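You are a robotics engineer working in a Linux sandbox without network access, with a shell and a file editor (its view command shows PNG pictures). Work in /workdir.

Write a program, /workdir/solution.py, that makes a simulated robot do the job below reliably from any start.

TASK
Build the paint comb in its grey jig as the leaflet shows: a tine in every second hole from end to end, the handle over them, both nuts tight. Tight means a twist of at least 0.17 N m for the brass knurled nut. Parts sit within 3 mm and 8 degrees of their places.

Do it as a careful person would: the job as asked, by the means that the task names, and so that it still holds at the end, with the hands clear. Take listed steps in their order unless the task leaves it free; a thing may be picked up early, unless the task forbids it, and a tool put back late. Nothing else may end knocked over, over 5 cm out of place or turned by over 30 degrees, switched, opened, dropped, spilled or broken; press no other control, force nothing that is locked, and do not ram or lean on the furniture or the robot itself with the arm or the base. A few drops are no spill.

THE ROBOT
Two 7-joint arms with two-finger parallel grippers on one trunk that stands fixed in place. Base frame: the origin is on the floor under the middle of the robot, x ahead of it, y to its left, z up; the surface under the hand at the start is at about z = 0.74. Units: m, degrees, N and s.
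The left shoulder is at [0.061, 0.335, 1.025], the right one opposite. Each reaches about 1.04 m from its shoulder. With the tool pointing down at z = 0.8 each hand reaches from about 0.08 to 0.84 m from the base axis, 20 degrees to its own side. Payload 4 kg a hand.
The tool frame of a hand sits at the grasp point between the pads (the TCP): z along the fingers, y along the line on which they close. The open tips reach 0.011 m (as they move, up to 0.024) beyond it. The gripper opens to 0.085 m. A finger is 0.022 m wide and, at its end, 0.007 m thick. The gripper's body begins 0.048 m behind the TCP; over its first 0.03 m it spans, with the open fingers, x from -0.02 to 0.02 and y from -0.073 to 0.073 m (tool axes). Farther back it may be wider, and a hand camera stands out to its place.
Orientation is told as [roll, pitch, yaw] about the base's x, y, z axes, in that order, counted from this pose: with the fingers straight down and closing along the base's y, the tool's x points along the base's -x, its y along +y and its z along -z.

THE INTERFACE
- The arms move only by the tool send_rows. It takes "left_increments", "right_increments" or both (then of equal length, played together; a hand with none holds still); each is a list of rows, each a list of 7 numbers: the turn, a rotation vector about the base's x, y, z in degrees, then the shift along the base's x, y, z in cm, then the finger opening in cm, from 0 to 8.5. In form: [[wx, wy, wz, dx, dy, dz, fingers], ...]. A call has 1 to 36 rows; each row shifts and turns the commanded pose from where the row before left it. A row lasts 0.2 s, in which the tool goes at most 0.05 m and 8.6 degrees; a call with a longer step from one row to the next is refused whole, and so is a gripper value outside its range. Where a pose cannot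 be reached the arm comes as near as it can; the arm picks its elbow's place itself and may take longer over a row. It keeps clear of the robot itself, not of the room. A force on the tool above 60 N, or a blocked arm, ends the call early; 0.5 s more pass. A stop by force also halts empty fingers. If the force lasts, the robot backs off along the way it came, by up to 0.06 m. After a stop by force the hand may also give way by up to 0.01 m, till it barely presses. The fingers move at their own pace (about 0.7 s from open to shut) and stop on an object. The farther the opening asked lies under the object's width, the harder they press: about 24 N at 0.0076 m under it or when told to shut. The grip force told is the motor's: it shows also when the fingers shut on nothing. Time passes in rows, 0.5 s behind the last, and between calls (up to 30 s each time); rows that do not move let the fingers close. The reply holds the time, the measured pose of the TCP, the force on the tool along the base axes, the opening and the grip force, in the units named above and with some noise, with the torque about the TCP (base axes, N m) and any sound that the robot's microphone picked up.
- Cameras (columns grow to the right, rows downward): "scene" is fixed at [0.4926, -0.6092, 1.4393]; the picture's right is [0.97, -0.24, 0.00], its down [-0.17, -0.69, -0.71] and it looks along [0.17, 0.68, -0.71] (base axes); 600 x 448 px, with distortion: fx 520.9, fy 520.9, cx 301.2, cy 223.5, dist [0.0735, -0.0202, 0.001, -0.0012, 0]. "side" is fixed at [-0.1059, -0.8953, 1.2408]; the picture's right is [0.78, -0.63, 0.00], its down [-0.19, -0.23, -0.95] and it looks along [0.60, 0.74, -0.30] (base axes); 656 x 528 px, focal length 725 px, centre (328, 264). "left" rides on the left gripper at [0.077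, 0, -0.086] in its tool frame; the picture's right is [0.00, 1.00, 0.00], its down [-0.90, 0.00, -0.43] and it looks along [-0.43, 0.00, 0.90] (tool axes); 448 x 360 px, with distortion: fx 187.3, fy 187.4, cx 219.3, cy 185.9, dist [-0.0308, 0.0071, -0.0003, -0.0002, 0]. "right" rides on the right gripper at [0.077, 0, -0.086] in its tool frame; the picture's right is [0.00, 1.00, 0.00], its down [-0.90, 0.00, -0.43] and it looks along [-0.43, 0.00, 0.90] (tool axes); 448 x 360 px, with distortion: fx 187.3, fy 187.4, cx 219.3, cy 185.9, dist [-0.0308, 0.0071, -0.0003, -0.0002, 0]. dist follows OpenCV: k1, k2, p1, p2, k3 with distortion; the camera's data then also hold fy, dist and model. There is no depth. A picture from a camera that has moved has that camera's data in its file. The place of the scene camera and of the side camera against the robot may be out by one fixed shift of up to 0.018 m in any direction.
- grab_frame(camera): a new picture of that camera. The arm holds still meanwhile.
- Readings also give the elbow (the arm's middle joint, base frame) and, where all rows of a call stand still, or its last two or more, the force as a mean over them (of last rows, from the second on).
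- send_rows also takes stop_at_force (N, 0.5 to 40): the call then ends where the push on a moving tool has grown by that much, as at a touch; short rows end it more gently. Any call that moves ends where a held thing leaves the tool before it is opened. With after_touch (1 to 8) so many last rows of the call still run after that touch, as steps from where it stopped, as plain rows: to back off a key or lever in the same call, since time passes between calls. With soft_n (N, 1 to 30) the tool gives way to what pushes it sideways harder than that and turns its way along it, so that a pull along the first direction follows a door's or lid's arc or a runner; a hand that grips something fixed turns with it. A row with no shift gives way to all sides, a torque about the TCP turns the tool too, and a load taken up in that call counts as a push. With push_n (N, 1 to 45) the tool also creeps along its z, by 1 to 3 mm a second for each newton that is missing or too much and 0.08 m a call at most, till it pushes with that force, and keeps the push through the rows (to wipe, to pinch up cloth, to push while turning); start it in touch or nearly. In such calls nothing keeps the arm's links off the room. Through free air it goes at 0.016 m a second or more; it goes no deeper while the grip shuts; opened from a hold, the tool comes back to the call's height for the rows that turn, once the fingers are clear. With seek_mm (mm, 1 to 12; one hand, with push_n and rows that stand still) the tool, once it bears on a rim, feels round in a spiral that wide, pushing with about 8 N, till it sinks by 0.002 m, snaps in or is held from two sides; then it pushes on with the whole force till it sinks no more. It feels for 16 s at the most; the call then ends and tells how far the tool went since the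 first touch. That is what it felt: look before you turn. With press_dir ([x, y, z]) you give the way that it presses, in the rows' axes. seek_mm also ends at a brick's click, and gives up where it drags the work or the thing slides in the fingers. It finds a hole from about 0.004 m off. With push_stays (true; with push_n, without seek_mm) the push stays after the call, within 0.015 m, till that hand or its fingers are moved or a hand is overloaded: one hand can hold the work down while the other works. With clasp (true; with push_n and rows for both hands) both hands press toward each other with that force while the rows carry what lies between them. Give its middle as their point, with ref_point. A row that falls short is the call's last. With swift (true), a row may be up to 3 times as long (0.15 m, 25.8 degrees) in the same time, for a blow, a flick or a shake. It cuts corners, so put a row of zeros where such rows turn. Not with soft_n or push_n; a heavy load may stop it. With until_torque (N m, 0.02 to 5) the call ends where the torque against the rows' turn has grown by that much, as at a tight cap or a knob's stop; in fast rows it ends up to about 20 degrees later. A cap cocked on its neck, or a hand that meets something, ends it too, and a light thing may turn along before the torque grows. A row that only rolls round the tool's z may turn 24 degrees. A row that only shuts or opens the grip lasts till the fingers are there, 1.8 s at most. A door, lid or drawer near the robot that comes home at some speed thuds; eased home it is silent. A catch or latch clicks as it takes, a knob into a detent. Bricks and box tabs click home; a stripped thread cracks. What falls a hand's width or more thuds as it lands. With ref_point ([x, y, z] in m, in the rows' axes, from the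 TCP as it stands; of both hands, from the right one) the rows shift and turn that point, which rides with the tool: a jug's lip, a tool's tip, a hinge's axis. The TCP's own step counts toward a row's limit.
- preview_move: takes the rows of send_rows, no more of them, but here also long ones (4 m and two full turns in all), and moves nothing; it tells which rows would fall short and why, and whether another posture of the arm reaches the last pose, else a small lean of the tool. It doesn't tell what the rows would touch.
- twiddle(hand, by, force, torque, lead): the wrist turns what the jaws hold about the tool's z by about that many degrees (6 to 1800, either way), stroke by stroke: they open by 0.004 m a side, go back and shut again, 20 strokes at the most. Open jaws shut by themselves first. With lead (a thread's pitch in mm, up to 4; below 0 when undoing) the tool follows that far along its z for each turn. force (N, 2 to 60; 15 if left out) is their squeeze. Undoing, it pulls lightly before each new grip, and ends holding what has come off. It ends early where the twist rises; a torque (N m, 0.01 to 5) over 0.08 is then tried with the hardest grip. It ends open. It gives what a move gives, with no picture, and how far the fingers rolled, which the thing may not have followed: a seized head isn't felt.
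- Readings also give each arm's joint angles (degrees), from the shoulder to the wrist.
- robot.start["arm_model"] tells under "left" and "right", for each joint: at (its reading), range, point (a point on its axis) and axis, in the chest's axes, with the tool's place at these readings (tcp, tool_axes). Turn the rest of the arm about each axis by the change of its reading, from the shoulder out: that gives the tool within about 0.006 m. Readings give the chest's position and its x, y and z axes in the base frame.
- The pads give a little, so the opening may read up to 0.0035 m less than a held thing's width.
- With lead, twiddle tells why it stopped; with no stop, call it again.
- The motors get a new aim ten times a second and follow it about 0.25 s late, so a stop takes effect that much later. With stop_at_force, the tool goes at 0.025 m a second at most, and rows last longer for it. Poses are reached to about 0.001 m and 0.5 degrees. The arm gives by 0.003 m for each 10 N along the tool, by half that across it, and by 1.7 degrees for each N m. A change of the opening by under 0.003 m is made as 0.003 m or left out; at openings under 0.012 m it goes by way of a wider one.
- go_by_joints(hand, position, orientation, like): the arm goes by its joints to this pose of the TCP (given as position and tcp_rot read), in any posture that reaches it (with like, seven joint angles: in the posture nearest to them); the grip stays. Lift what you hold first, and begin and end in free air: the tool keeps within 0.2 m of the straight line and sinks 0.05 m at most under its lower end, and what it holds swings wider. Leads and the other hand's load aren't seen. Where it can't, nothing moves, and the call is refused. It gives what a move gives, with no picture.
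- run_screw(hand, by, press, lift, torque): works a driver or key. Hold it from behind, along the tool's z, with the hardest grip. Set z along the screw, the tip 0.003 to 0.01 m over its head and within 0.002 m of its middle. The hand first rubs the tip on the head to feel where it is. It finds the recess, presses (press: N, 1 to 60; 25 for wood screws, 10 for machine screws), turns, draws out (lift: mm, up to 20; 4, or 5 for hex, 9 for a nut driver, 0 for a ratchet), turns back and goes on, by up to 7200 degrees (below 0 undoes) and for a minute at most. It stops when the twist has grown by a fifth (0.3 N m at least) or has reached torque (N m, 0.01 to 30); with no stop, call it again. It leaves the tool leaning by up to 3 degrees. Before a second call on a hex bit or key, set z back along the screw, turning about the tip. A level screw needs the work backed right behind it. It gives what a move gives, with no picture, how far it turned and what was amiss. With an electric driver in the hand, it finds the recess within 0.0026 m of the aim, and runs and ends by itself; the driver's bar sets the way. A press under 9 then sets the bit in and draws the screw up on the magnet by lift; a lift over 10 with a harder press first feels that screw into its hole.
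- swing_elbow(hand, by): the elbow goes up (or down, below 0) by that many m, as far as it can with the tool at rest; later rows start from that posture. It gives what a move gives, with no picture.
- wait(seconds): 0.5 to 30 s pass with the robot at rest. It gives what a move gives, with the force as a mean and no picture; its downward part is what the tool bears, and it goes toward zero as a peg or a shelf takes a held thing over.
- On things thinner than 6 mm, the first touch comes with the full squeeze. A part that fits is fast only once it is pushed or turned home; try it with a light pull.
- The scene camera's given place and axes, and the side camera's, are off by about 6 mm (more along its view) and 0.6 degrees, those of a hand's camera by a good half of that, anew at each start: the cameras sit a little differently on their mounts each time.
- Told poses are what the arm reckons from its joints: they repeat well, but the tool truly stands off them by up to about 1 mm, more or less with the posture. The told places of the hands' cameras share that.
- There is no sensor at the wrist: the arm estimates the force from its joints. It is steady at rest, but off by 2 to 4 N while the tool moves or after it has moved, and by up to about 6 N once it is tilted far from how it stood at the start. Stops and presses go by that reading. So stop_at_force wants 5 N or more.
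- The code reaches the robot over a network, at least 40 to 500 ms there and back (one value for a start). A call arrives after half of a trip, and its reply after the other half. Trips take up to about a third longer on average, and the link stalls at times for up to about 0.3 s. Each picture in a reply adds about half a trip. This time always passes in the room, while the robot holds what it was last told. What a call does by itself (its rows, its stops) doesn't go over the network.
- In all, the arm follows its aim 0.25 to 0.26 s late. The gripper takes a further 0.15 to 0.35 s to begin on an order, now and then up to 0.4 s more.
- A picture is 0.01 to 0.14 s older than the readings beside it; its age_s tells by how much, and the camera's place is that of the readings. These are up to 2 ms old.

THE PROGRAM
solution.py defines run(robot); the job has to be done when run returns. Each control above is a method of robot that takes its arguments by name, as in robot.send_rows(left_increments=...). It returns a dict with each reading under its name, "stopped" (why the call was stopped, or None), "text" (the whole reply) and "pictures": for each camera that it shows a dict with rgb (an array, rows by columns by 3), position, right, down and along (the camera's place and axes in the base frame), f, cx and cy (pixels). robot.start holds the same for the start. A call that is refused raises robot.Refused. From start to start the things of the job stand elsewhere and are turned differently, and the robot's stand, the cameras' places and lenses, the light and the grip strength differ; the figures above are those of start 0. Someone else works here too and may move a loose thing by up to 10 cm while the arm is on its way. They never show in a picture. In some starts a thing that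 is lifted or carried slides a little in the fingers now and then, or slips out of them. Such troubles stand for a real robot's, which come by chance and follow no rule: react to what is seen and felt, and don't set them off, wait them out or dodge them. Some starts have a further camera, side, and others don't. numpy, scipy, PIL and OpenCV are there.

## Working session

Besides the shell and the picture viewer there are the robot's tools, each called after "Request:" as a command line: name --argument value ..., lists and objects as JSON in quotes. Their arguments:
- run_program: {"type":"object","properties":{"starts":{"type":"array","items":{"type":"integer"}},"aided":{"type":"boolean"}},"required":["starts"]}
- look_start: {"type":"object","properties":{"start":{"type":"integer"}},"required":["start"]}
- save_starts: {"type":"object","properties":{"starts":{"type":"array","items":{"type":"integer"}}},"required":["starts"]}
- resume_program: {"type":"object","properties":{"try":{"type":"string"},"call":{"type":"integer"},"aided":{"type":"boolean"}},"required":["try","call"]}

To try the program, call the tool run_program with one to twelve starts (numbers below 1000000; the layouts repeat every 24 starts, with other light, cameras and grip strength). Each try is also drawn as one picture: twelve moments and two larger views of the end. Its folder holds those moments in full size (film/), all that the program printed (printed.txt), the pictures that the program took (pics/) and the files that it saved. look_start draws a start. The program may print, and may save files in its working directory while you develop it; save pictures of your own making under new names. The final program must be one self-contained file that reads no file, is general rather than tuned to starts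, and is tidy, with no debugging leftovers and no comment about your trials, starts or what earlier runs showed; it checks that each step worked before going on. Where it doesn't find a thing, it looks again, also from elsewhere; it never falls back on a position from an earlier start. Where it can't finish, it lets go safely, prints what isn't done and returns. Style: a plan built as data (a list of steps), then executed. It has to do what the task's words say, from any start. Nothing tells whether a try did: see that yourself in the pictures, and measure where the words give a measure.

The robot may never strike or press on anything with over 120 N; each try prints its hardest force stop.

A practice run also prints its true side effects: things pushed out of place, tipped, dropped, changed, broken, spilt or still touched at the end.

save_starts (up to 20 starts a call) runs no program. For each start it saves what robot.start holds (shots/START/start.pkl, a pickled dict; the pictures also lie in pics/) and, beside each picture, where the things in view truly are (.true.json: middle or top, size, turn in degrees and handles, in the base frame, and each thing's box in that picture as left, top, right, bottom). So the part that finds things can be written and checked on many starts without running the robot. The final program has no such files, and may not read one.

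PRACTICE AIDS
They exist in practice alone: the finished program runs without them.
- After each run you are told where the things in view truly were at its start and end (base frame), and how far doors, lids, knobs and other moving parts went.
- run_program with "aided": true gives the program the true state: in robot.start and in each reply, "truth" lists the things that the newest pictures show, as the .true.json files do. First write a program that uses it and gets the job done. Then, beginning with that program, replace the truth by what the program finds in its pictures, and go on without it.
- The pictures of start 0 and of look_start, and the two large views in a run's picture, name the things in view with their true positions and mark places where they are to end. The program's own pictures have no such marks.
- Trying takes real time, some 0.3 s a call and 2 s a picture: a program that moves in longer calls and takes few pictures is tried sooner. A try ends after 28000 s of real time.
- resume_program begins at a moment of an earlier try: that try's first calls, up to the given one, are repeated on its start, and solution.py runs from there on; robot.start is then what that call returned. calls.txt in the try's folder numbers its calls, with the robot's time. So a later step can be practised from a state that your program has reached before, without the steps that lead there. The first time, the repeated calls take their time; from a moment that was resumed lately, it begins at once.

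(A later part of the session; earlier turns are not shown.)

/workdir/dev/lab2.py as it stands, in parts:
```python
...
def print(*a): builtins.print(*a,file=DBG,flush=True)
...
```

Request:
run_program --starts '[2641,2642,2645,2646,2648,2651,2653,2655,2656,2659,2660,2663]'

```text
start 2641: the program ran to its end; ended at 770 s after 416 calls; force stops 0; side effects: none; picture: runs/082_start2641/film.png
truly, at the start (base frame, m): grey comb jig middle [0.678, 0.15, 0.77], turned -90.0 degrees; drilled comb bar middle [0.661, 0.422, 0.772], turned -13.0 degrees; green-headed tine middle [0.572, -0.101, 0.78], turned -89.0 degrees; green-headed tine middle [0.622, -0.1, 0.78], turned -89.0 degrees; green-headed tine middle [0.672, -0.098, 0.78], turned -89.0 degrees; green-headed tine middle [0.722, -0.097, 0.78], turned -89.0 degrees; green-headed tine middle [0.772, -0.096, 0.78], turned -89.0 degrees; teal comb handle middle [0.615, 0.569, 0.771], turned -176.0 degrees; brass knurled nut middle [0.616, -0.17, 0.754], turned -24.0 degrees; brass knurled nut middle [0.709, -0.06, 0.754], turned 59.0 degrees; comb tine board middle [0.673, -0.143, 0.769], turned -89.0 degrees
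truly, at the end (base frame, m): grey comb jig middle [0.678, 0.15, 0.77], turned -90.0 degrees; drilled comb bar middle [0.678, 0.151, 0.815], turned -90.0 degrees; green-headed tine middle [0.678, 0.081, 0.789], turned -127.0 degrees; green-headed tine middle [0.678, 0.151, 0.789], turned -83.0 degrees; green-headed tine middle [0.679, 0.221, 0.789], turned -134.0 degrees; green-headed tine middle [0.678, 0.185, 0.789], turned -103.0 degrees; green-headed tine middle [0.677, 0.116, 0.789], turned -76.0 degrees; teal comb handle middle [0.677, 0.151, 0.83], turned 89.0 degrees; brass knurled nut middle [0.677, 0.057, 0.832], turned 3.0 degrees; brass knurled nut middle [0.678, 0.245, 0.832], turned 104.0 degrees; comb bar board middle [0.622, 0.475, 0.744], turned -78.0 degrees
The comb is built.

start 2642: the program ran to its end; ended at 788 s after 403 calls; force stops 0; side effects: none; picture: runs/082_start2642/film.png
truly, at the start (base frame, m): grey comb jig middle [0.678, 0.15, 0.77], turned -90.0 degrees; drilled comb bar middle [0.68, 0.403, 0.772], turned -10.0 degrees; green-headed tine middle [0.58, -0.132, 0.78], turned -90.0 degrees; green-headed tine middle [0.63, -0.133, 0.78], turned -90.0 degrees; green-headed tine middle [0.68, -0.133, 0.78], turned -90.0 degrees; green-headed tine middle [0.73, -0.133, 0.78], turned -90.0 degrees; green-headed tine middle [0.78, -0.134, 0.78], turned -90.0 degrees; teal comb handle middle [0.69, 0.54, 0.768], turned 164.0 degrees; brass knurled nut middle [0.629, -0.223, 0.754], turned -90.0 degrees; brass knurled nut middle [0.735, -0.212, 0.754], turned -80.0 degrees; comb tine board middle [0.68, -0.178, 0.769], turned -90.0 degrees; comb bar board middle [0.652, 0.437, 0.744], turned -82.0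 degrees; comb leaflet middle [0.939, 0.162, 0.873], turned -89.0 degrees
truly, at the end (base frame, m): grey comb jig middle [0.678, 0.15, 0.77], turned -90.0 degrees; drilled comb bar middle [0.678, 0.149, 0.815], turned -90.0 degrees; green-headed tine middle [0.678, 0.114, 0.789], turned 25.0 degrees; green-headed tine middle [0.678, 0.184, 0.789], turned -78.0 degrees; green-headed tine middle [0.679, 0.219, 0.789], turned -140.0 degrees; green-headed tine middle [0.678, 0.15, 0.789], turned -2.0 degrees; green-headed tine middle [0.677, 0.079, 0.789], turned -66.0 degrees; teal comb handle middle [0.678, 0.149, 0.83], turned 89.0 degrees; brass knurled nut middle [0.677, 0.055, 0.832], turned -85.0 degrees; brass knurled nut middle [0.679, 0.243, 0.832], turned -62.0 degrees; comb bar board middle [0.652, 0.437, 0.744], turned -82.0 degrees
The comb is built.

start 2645: the program ran to its end; ended at 788 s after 427 calls; force stops 0; side effects: none; picture: runs/082_start2645/film.png
truly, at the start (base frame, m): grey comb jig middle [0.668, 0.065, 0.77], turned 166.0 degrees; drilled comb bar middle [0.632, 0.348, 0.772], turned 172.0 degrees; green-headed tine middle [0.578, -0.105, 0.78], turned -90.0 degrees; green-headed tine middle [0.628, -0.105, 0.78], turned -90.0 degrees; green-headed tine middle [0.678, -0.105, 0.78], turned -90.0 degrees; green-headed tine middle [0.728, -0.105, 0.78], turned -90.0 degrees; green-headed tine middle [0.778, -0.105, 0.78], turned -90.0 degrees; teal comb handle middle [0.664, 0.543, 0.771], turned 177.0 degrees; brass knurled nut middle [0.628, -0.195, 0.754], turned -90.0 degrees; brass knurled nut middle [0.742, -0.064, 0.754], turned -54.0 degrees; comb tine board middle [0.678, -0.15, 0.769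], turned -90.0 degrees
truly, at the end (base frame, m): grey comb jig middle [0.668, 0.065, 0.77], turned 166.0 degrees; drilled comb bar middle [0.668, 0.065, 0.815], turned 166.0 degrees; green-headed tine middle [0.6, 0.082, 0.789], turned -88.0 degrees; green-headed tine middle [0.634, 0.074, 0.789], turned -123.0 degrees; green-headed tine middle [0.668, 0.065, 0.789], turned -43.0 degrees; green-headed tine middle [0.702, 0.057, 0.789], turned -60.0 degrees; green-headed tine middle [0.735, 0.048, 0.789], turned -56.0 degrees; teal comb handle middle [0.667, 0.065, 0.83], turned 166.0 degrees; brass knurled nut middle [0.759, 0.042, 0.832], turned -108.0 degrees; brass knurled nut middle [0.576, 0.088, 0.832], turned -26.0 degrees; comb bar board middle [0.662, 0.449, 0.744], turned -100.0 degrees
set the handle over the tines: the handle slipped out of the fingers
The comb is built.

start 2646: the program ran to its end; ended at 703 s after 407 calls; force stops 0; side effects: none; picture: runs/082_start2646/film.png
truly, at the start (base frame, m): grey comb jig middle [0.629, 0.077, 0.77], turned -148.0 degrees; drilled comb bar middle [0.612, 0.292, 0.772], turned 147.0 degrees; green-headed tine middle [0.528, -0.155, 0.78], turned -90.0 degrees; green-headed tine middle [0.578, -0.155, 0.78], turned -90.0 degrees; green-headed tine middle [0.628, -0.155, 0.78], turned -90.0 degrees; green-headed tine middle [0.678, -0.155, 0.78], turned -90.0 degrees; green-headed tine middle [0.728, -0.155, 0.78], turned -90.0 degrees; teal comb handle middle [0.695, 0.397, 0.768], turned -3.0 degrees; brass knurled nut middle [0.579, -0.108, 0.754], turned -164.0 degrees; brass knurled nut middle [0.678, -0.245, 0.754], turned -90.0 degrees; comb tine board middle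 [0.628, -0.2, 0.769], turned -90.0 degrees; comb bar board middle [0.605, 0.402, 0.744], turned -93.0 degrees; comb leaflet middle [0.9, 0.093, 0.873], turned -91.0 degrees
truly, at the end (base frame, m): grey comb jig middle [0.629, 0.077, 0.77], turned -148.0 degrees; drilled comb bar middle [0.628, 0.077, 0.815], turned -149.0 degrees; green-headed tine middle [0.688, 0.113, 0.789], turned 15.0 degrees; green-headed tine middle [0.569, 0.04, 0.789], turned -75.0 degrees; green-headed tine middle [0.599, 0.059, 0.789], turned 16.0 degrees; green-headed tine middle [0.629, 0.077, 0.789], turned -13.0 degrees; green-headed tine middle [0.658, 0.095, 0.789], turned -71.0 degrees; teal comb handle middle [0.628, 0.077, 0.83], turned 31.0 degrees; brass knurled nut middle [0.548, 0.028, 0.832], turned -131.0 degrees; brass knurled nut middle [0.709, 0.126, 0.832], turned -88.0 degrees; comb bar board middle [0.605, 0.402, 0.744], turned -93.0 degrees
The comb is built.

start 2648: the program ran to its end; ended at 813 s after 423 calls; force stops 0; side effects: none; picture: runs/082_start2648/film.png
truly, at the start (base frame, m): grey comb jig middle [0.684, 0.16, 0.77], turned 21.0 degrees; drilled comb bar middle [0.671, 0.466, 0.772], turned -1.0 degrees; green-headed tine middle [0.575, -0.072, 0.78], turned -93.0 degrees; green-headed tine middle [0.625, -0.075, 0.78], turned -93.0 degrees; green-headed tine middle [0.675, -0.078, 0.78], turned -93.0 degrees; green-headed tine middle [0.725, -0.081, 0.78], turned -93.0 degrees; green-headed tine middle [0.775, -0.084, 0.78], turned -93.0 degrees; teal comb handle middle [0.645, 0.554, 0.771], turned -25.0 degrees; brass knurled nut middle [0.618, -0.146, 0.754], turned -28.0 degrees; brass knurled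 nut middle [0.729, -0.142, 0.754], turned -115.0 degrees; comb tine board middle [0.672, -0.123, 0.769], turned -93.0 degrees; comb bar board middle [0.672, 0.516, 0.744], turned -91.0 degrees
truly, at the end (base frame, m): grey comb jig middle [0.684, 0.16, 0.77], turned 21.0 degrees; drilled comb bar middle [0.683, 0.16, 0.815], turned 21.0 degrees; green-headed tine middle [0.748, 0.185, 0.789], turned -83.0 degrees; green-headed tine middle [0.618, 0.135, 0.789], turned -115.0 degrees; green-headed tine middle [0.651, 0.148, 0.789], turned -83.0 degrees; green-headed tine middle [0.683, 0.159, 0.789], turned -87.0 degrees; green-headed tine middle [0.717, 0.172, 0.789], turned -84.0 degrees; teal comb handle middle [0.683, 0.16, 0.83], turned 21.0 degrees; brass knurled nut middle [0.596, 0.126, 0.832], turned -17.0 degrees; brass knurled nut middle [0.771, 0.194, 0.832], turned -91.0 degrees; comb bar board middle [0.672, 0.516, 0.744], turned -91.0 degrees
set the second nut on its stud: the fingers did not shut on the nut
The comb is built.

start 2651: the program ran to its end; ended at 811 s after 356 calls; force stops 0; side effects: none; picture: runs/082_start2651/film.png
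truly, at the start (base frame, m): grey comb jig middle [0.678, 0.1, 0.77], turned -90.0 degrees; drilled comb bar middle [0.678, 0.377, 0.772], turned 1.0 degrees; green-headed tine middle [0.567, -0.179, 0.78], turned -87.0 degrees; green-headed tine middle [0.617, -0.177, 0.78], turned -87.0 degrees; green-headed tine middle [0.667, -0.174, 0.78], turned -87.0 degrees; green-headed tine middle [0.717, -0.171, 0.78], turned -87.0 degrees; green-headed tine middle [0.767, -0.168, 0.78], turned -87.0 degrees; teal comb handle middle [0.629, 0.48, 0.771], turned 3.0 degrees; brass knurled nut middle [0.616, -0.22, 0.754], turned -162.0 degrees; brass knurled nut middle [0.713, -0.109, 0.754], turned 45.0 degrees; comb tine board middle [0.669, -0.219, 0.769], turned -87.0 degrees; comb bar board middle [0.67, 0.394, 0.744], turned -96.0 degrees; comb leaflet middle [0.943, 0.1, 0.873], turned -90.0 degrees
truly, at the end (base frame, m): grey comb jig middle [0.678, 0.1, 0.77], turned -90.0 degrees; drilled comb bar middle [0.679, 0.099, 0.815], turned -90.0 degrees; green-headed tine middle [0.679, 0.029, 0.789], turned 166.0 degrees; green-headed tine middle [0.679, 0.064, 0.789], turned 12.0 degrees; green-headed tine middle [0.678, 0.135, 0.789], turned -75.0 degrees; green-headed tine middle [0.679, 0.169, 0.789], turned 105.0 degrees; green-headed tine middle [0.679, 0.099, 0.789], turned -67.0 degrees; teal comb handle middle [0.678, 0.1, 0.83], turned -90.0 degrees; brass knurled nut middle [0.679, 0.005, 0.832], turned 123.0 degrees; brass knurled nut middle [0.679, 0.193, 0.832], turned 64.0 degrees; comb bar board middle [0.67, 0.394, 0.744], turned -96.0 degrees
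The comb is built.

start 2653: the program ran to its end; ended at 701 s after 353 calls; force stops 0; side effects: none; picture: runs/082_start2653/film.png
truly, at the start (base frame, m): grey comb jig middle [0.628, 0.05, 0.77], turned -90.0 degrees; drilled comb bar middle [0.567, 0.324, 0.772], turned 9.0 degrees; green-headed tine middle [0.529, -0.191, 0.78], turned -92.0 degrees; green-headed tine middle [0.579, -0.192, 0.78], turned -92.0 degrees; green-headed tine middle [0.629, -0.194, 0.78], turned -92.0 degrees; green-headed tine middle [0.679, -0.196, 0.78], turned -92.0 degrees; green-headed tine middle [0.729, -0.197, 0.78], turned -92.0 degrees; teal comb handle middle [0.622, 0.434, 0.771], turned -13.0 degrees; brass knurled nut middle [0.576, -0.282, 0.754], turned -92.0 degrees; brass knurled nut middle [0.674, -0.245, 0.754], turned -113.0 degrees; comb tine board middle [0.628, -0.239, 0.769], turned -92.0 degrees; comb leaflet middle [0.893, 0.05, 0.873], turned -90.0 degrees; comb bar board middle [0.628, 0.35, 0.744], turned -90.0 degrees
truly, at the end (base frame, m): grey comb jig middle [0.628, 0.05, 0.77], turned -90.0 degrees; drilled comb bar middle [0.628, 0.05, 0.815], turned -90.0 degrees; green-headed tine middle [0.628, 0.014, 0.789], turned -79.0 degrees; green-headed tine middle [0.628, 0.084, 0.789], turned -72.0 degrees; green-headed tine middle [0.629, 0.119, 0.789], turned -10.0 degrees; green-headed tine middle [0.628, 0.049, 0.789], turned -45.0 degrees; green-headed tine middle [0.627, -0.021, 0.789], turned 12.0 degrees; teal comb handle middle [0.628, 0.049, 0.83], turned -91.0 degrees; brass knurled nut middle [0.627, -0.044, 0.832], turned -79.0 degrees; brass knurled nut middle [0.629, 0.144, 0.832], turned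 -150.0 degrees; comb bar board middle [0.628, 0.35, 0.744], turned -90.0 degrees; comb tine board middle [0.628, -0.239, 0.769], turned -92.0 degrees
The comb is built.

start 2655: the program ran to its end; ended at 867 s after 453 calls; force stops 0; side effects: none; picture: runs/082_start2655/film.png
truly, at the start (base frame, m): grey comb jig middle [0.678, 0.15, 0.77], turned -90.0 degrees; drilled comb bar middle [0.675, 0.554, 0.772], turned -25.0 degrees; green-headed tine middle [0.569, -0.092, 0.78], turned -87.0 degrees; green-headed tine middle [0.619, -0.089, 0.78], turned -87.0 degrees; green-headed tine middle [0.669, -0.087, 0.78], turned -87.0 degrees; green-headed tine middle [0.718, -0.085, 0.78], turned -87.0 degrees; green-headed tine middle [0.768, -0.083, 0.78], turned -87.0 degrees; teal comb handle middle [0.63, 0.394, 0.771], turned 9.0 degrees; brass knurled nut middle [0.623, -0.179, 0.754], turned -87.0 degrees; brass knurled nut middle [0.723, -0.175, 0.754], turned -87.0 degrees; comb tine board middle [0.671, -0.132, 0.769], turned -87.0 degrees
truly, at the end (base frame, m): grey comb jig middle [0.678, 0.15, 0.77], turned -90.0 degrees; drilled comb bar middle [0.679, 0.151, 0.815], turned -90.0 degrees; green-headed tine middle [0.679, 0.081, 0.789], turned 164.0 degrees; green-headed tine middle [0.68, 0.151, 0.789], turned 46.0 degrees; green-headed tine middle [0.68, 0.221, 0.789], turned -160.0 degrees; green-headed tine middle [0.679, 0.186, 0.789], turned 15.0 degrees; green-headed tine middle [0.679, 0.116, 0.789], turned -44.0 degrees; teal comb handle middle [0.68, 0.151, 0.83], turned -90.0 degrees; brass knurled nut middle [0.679, 0.057, 0.832], turned -79.0 degrees; brass knurled nut middle [0.679, 0.245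, 0.832], turned -74.0 degrees; comb bar board middle [0.63, 0.457, 0.744], turned -104.0 degrees
The comb is built.

start 2656: the program ran to its end; ended at 3493 s after 2025 calls; force stops 0; side effects: cb nut0 on the floor; picture: runs/082_start2656/film.png
truly, at the start (base frame, m): grey comb jig middle [0.628, 0.15, 0.77], turned -90.0 degrees; drilled comb bar middle [0.568, 0.411, 0.772], turned -164.0 degrees; green-headed tine middle [0.531, -0.15, 0.78], turned -88.0 degrees; green-headed tine middle [0.581, -0.149, 0.78], turned -88.0 degrees; green-headed tine middle [0.631, -0.147, 0.78], turned -88.0 degrees; green-headed tine middle [0.681, -0.146, 0.78], turned -88.0 degrees; green-headed tine middle [0.731, -0.144, 0.78], turned -88.0 degrees; teal comb handle middle [0.596, 0.489, 0.771], turned 3.0 degrees; brass knurled nut middle [0.573, -0.189, 0.754], turned 85.0 degrees; brass knurled nut middle [0.676, -0.213, 0.754], turned 8.0 degrees; comb tine board middle [0.632, -0.192, 0.769], turned -88.0 degrees; comb leaflet middle [0.877, 0.163, 0.873], turned -92.0 degrees; comb bar board middle [0.598, 0.449, 0.744], turned -87.0 degrees
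truly, at the end (base frame, m): grey comb jig middle [0.628, 0.15, 0.77], turned -90.0 degrees; drilled comb bar middle [0.628, 0.151, 0.815], turned 90.0 degrees; green-headed tine middle [0.627, 0.081, 0.789], turned -158.0 degrees; green-headed tine middle [0.628, 0.151, 0.789], turned -73.0 degrees; green-headed tine middle [0.628, 0.221, 0.789], turned -136.0 degrees; green-headed tine middle [0.629, 0.186, 0.789], turned -7.0 degrees; green-headed tine middle [0.628, 0.115, 0.789], turned -15.0 degrees; teal comb handle middle [0.628, 0.151, 0.83], turned -90.0 degrees; brass knurled nut middle [0.458, -0.311, 0.012], turned 107.0 degrees; brass knurled nut middle [0.629, 0.245, 0.832], turned 16.0 degrees; comb bar board middle [0.598, 0.449, 0.744], turned -87.0 degrees
put a tine into hole 3: the tine slipped out of the fingers
put a tine into hole 3: the tine was laid down for a better grip
put a tine into hole 7: the tine slipped out of the fingers
put a tine into hole 7: the fingers did not shut on the tine
put a tine into hole 7: the tine was laid down for a better grip
tighten the first nut: the fingers did not shut on the nut
tighten the first nut: the handle sticks on its studs
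set the second nut on its stud: no nut was found
set the second nut on its stud: no nut was found
set the second nut on its stud: no nut was found
set the second nut on its stud: no nut was found
set the second nut on its stud: no nut was found
set the second nut on its stud: no nut was found
set the second nut on its stud: no nut was found
set the second nut on its stud: no nut was found
set the second nut on its stud: no nut was found
set the second nut on its stud: no nut was found
set the second nut on its stud: no nut was found
set the second nut on its stud: no nut was found
set the second nut on its stud: no nut was found
set the second nut on its stud: no nut was found
set the second nut on its stud: no nut was found
set the second nut on its stud: no nut was found
set the second nut on its stud: no nut was found
set the second nut on its stud: no nut was found
set the second nut on its stud: no nut was found
set the second nut on its stud: no nut was found
Not done: set the second nut on its stud; tighten the second nut; look for stray tines

start 2659: the program ran to its end; ended at 768 s after 432 calls; force stops 0; side effects: none; picture: runs/082_start2659/film.png
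truly, at the start (base frame, m): grey comb jig middle [0.628, 0.2, 0.77], turned -90.0 degrees; drilled comb bar middle [0.594, 0.397, 0.772], turned 18.0 degrees; green-headed tine middle [0.528, -0.055, 0.78], turned -90.0 degrees; green-headed tine middle [0.578, -0.055, 0.78], turned -90.0 degrees; green-headed tine middle [0.628, -0.055, 0.78], turned -90.0 degrees; green-headed tine middle [0.678, -0.055, 0.78], turned -90.0 degrees; green-headed tine middle [0.728, -0.055, 0.78], turned -90.0 degrees; teal comb handle middle [0.567, 0.563, 0.768], turned -55.0 degrees; brass knurled nut middle [0.578, -0.145, 0.754], turned -90.0 degrees; brass knurled nut middle [0.673, -0.015, 0.754], turned -155.0 degrees; comb tine board middle [0.628, -0.1, 0.769], turned -90.0 degrees
truly, at the end (base frame, m): grey comb jig middle [0.628, 0.2, 0.77], turned -90.0 degrees; drilled comb bar middle [0.628, 0.2, 0.815], turned -90.0 degrees; green-headed tine middle [0.627, 0.13, 0.789], turned -136.0 degrees; green-headed tine middle [0.628, 0.2, 0.789], turned -86.0 degrees; green-headed tine middle [0.628, 0.27, 0.789], turned -135.0 degrees; green-headed tine middle [0.628, 0.235, 0.789], turned -75.0 degrees; green-headed tine middle [0.627, 0.165, 0.789], turned -125.0 degrees; teal comb handle middle [0.629, 0.2, 0.83], turned -90.0 degrees; brass knurled nut middle [0.628, 0.106, 0.832], turned -120.0 degrees; brass knurled nut middle [0.628, 0.294, 0.832], turned -81.0 degrees; comb bar board middle [0.628, 0.5, 0.744], turned -90.0 degrees
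put a tine into hole 5: the tine slipped out of the fingers
set the second nut on its stud: the fingers did not shut on the nut
The comb is built.

start 2660: the program ran to its end; ended at 953 s after 522 calls; force stops 0; side effects: none; picture: runs/082_start2660/film.png
truly, at the start (base frame, m): grey comb jig middle [0.678, 0.2, 0.77], turned -90.0 degrees; drilled comb bar middle [0.685, 0.404, 0.772], turned 21.0 degrees; green-headed tine middle [0.571, -0.086, 0.78], turned -87.0 degrees; green-headed tine middle [0.621, -0.084, 0.78], turned -87.0 degrees; green-headed tine middle [0.671, -0.082, 0.78], turned -87.0 degrees; green-headed tine middle [0.721, -0.08, 0.78], turned -87.0 degrees; green-headed tine middle [0.771, -0.077, 0.78], turned -87.0 degrees; teal comb handle middle [0.673, 0.572, 0.771], turned -156.0 degrees; brass knurled nut middle [0.625, -0.174, 0.754], turned -87.0 degrees; brass knurled nut middle [0.725, -0.169, 0.754], turned -87.0 degrees; comb tine board middle [0.673, -0.127, 0.769], turned -87.0 degrees; comb bar board middle [0.653, 0.494, 0.744], turned -79.0 degrees
truly, at the end (base frame, m): grey comb jig middle [0.678, 0.2, 0.77], turned -90.0 degrees; drilled comb bar middle [0.678, 0.2, 0.815], turned -90.0 degrees; green-headed tine middle [0.677, 0.13, 0.789], turned -107.0 degrees; green-headed tine middle [0.677, 0.2, 0.789], turned -75.0 degrees; green-headed tine middle [0.678, 0.27, 0.789], turned 13.0 degrees; green-headed tine middle [0.678, 0.235, 0.789], turned -75.0 degrees; green-headed tine middle [0.677, 0.165, 0.789], turned -73.0 degrees; teal comb handle middle [0.678, 0.2, 0.83], turned 89.0 degrees; brass knurled nut middle [0.677, 0.106, 0.832], turned -74.0 degrees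; brass knurled nut middle [0.678, 0.294, 0.832], turned -10.0 degrees; comb bar board middle [0.653, 0.494, 0.744], turned -79.0 degrees
set the first nut on its stud: the nut did not go into its seat
The comb is built.

start 2663: the program ran to its end; ended at 832 s after 447 calls; force stops 0; side effects: none; picture: runs/082_start2663/film.png
truly, at the start (base frame, m): grey comb jig middle [0.728, 0.15, 0.77], turned -90.0 degrees; drilled comb bar middle [0.684, 0.381, 0.772], turned 6.0 degrees; green-headed tine middle [0.629, -0.134, 0.78], turned -92.0 degrees; green-headed tine middle [0.678, -0.136, 0.78], turned -92.0 degrees; green-headed tine middle [0.728, -0.137, 0.78], turned -92.0 degrees; green-headed tine middle [0.778, -0.139, 0.78], turned -92.0 degrees; green-headed tine middle [0.828, -0.141, 0.78], turned -92.0 degrees; teal comb handle middle [0.715, 0.558, 0.768], turned 75.0 degrees; brass knurled nut middle [0.676, -0.226, 0.754], turned -92.0 degrees; brass knurled nut middle [0.775, -0.229, 0.754], turned -92.0 degrees; comb tine board middle [0.727, -0.182, 0.769], turned -92.0 degrees
truly, at the end (base frame, m): grey comb jig middle [0.728, 0.15, 0.77], turned -90.0 degrees; drilled comb bar middle [0.728, 0.15, 0.815], turned -90.0 degrees; green-headed tine middle [0.727, 0.114, 0.789], turned -109.0 degrees; green-headed tine middle [0.728, 0.184, 0.789], turned 93.0 degrees; green-headed tine middle [0.728, 0.22, 0.789], turned -166.0 degrees; green-headed tine middle [0.728, 0.15, 0.789], turned -76.0 degrees; green-headed tine middle [0.727, 0.08, 0.789], turned -44.0 degrees; teal comb handle middle [0.727, 0.149, 0.83], turned -90.0 degrees; brass knurled nut middle [0.729, 0.244, 0.832], turned -67.0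 degrees; brass knurled nut middle [0.727, 0.056, 0.832], turned -85.0 degrees; comb bar board middle [0.678, 0.431, 0.744], turned -84.0 degrees
set the second nut on its stud: the nut slipped out of the fingers
The comb is built.
```

```bash
cd /workdir; cmp solution.py tmp/final_v7.py && echo final; python - <<'E'
import glob,os
d='runs/082_start2656'
p=sorted((os.path.basename(f)[:-4] for f in glob.glob(d+'/pics/*.png')),key=lambda n:int(n.split('_')[0]))[4:]
g=[l.split() for l in open(d+'/calls.txt') if 'grab' in l]
print(len(p),len(g))
print(' '.join(f'{n}@{float(c[1]):.0f}' for n,c in zip(p,g) if 400<float(c[1])<1000))
E
```

```text
final
834 834
283_left@403 287_left@413 297_left@424 299_left@427 302_left@431 307_left@438 321_left@455 323_left@459 326_left@463 332_left@470 334_left@472 337_left@475 348_left@491 351_left@495 353_left@501 355_left@504 358_left@508 365_left@517 399_left@557 401_left@560 403_left@565 405_left@567 407_left@571 414_left@578 416_left@581 418_left@584 420_left@588 422_left@591 424_left@594 426_left@598 428_left@601 431_left@604 433_left@608 435_left@611 437_left@614 439_left@618 441_left@621 443_left@624 445_left@627 447_left@633 450_left@636 452_left@639 454_left@643 456_left@647 458_left@650 460_left@654 462_left@657 464_left@662 466_left@665 468_left@668 471_left@671 474_right@678 476_right@681 478_right@685 480_right@688 482_right@691 484_right@694 486_right@698 488_right@701 490_right@707 495_right@712 499_right@718 501_right@723 503_right@727 505_right@731 518_left@760 520_left@764 522_left@767 524_left@770 526_left@773 528_left@776 530_left@779 532_left@782 535_left@785 537_left@789 539_left@792 541_left@795 543_left@799 545_left@802 547_left@805 549_left@809 551_left@812 553_left@815 555_left@819 557_left@822 560_left@828 562_left@832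 564_left@835 566_left@838 569_right@845 571_right@848 573_right@851 575_right@854 578_left@860 580_left@864 582_left@867 584_left@870 588_right@877 590_right@880 592_right@883 594_right@887 597_left@894 601_left@899 606_left@906 614_left@915 616_left@917 619_left@923 621_left@924 623_left@928 628_left@941 633_left@953 638_left@967 644_left@981 650_left@994
```

View /workdir/runs/082_start2656/film.png

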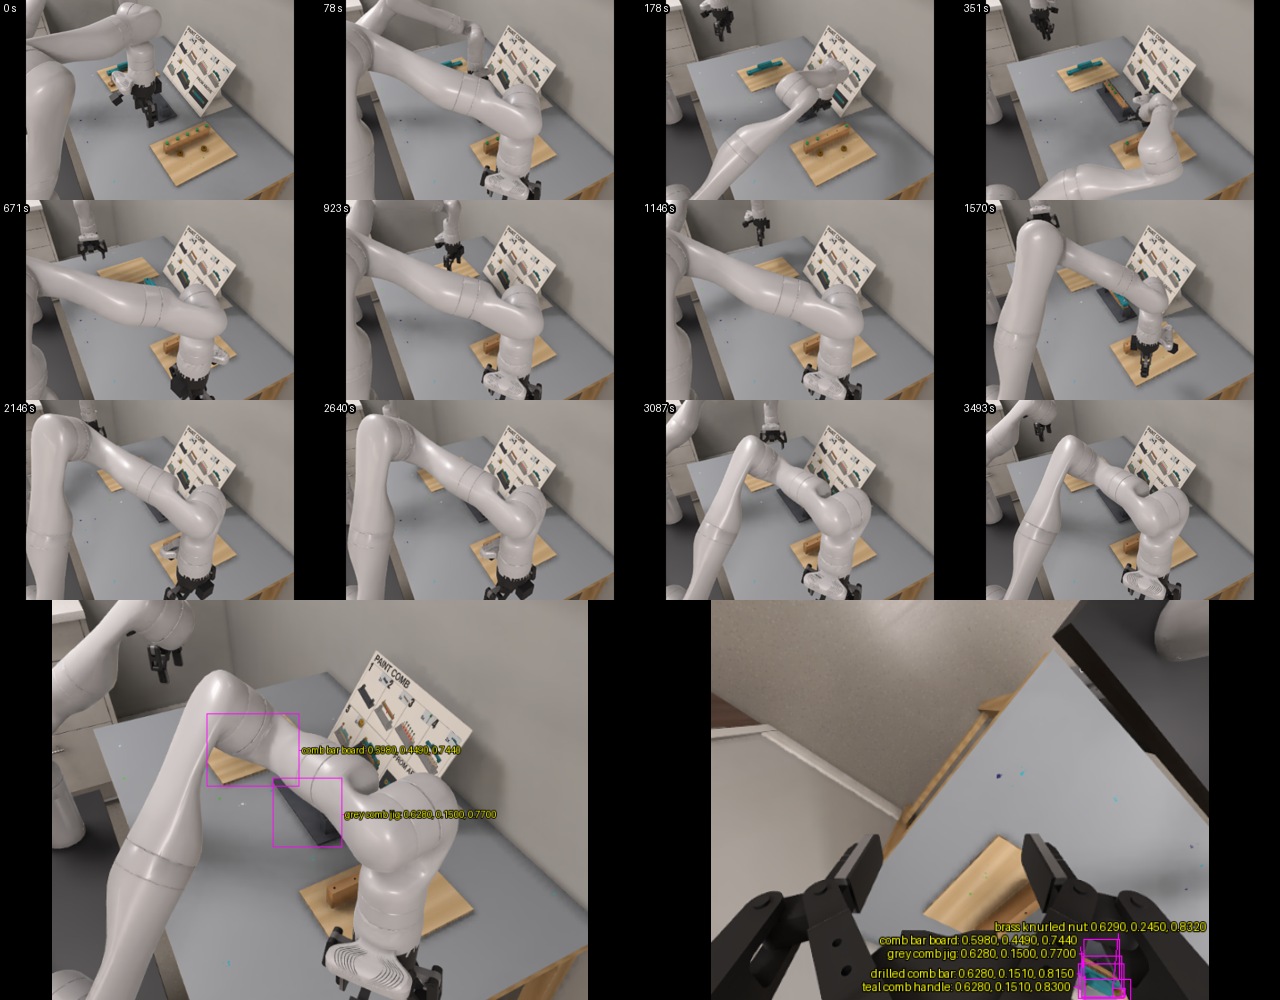

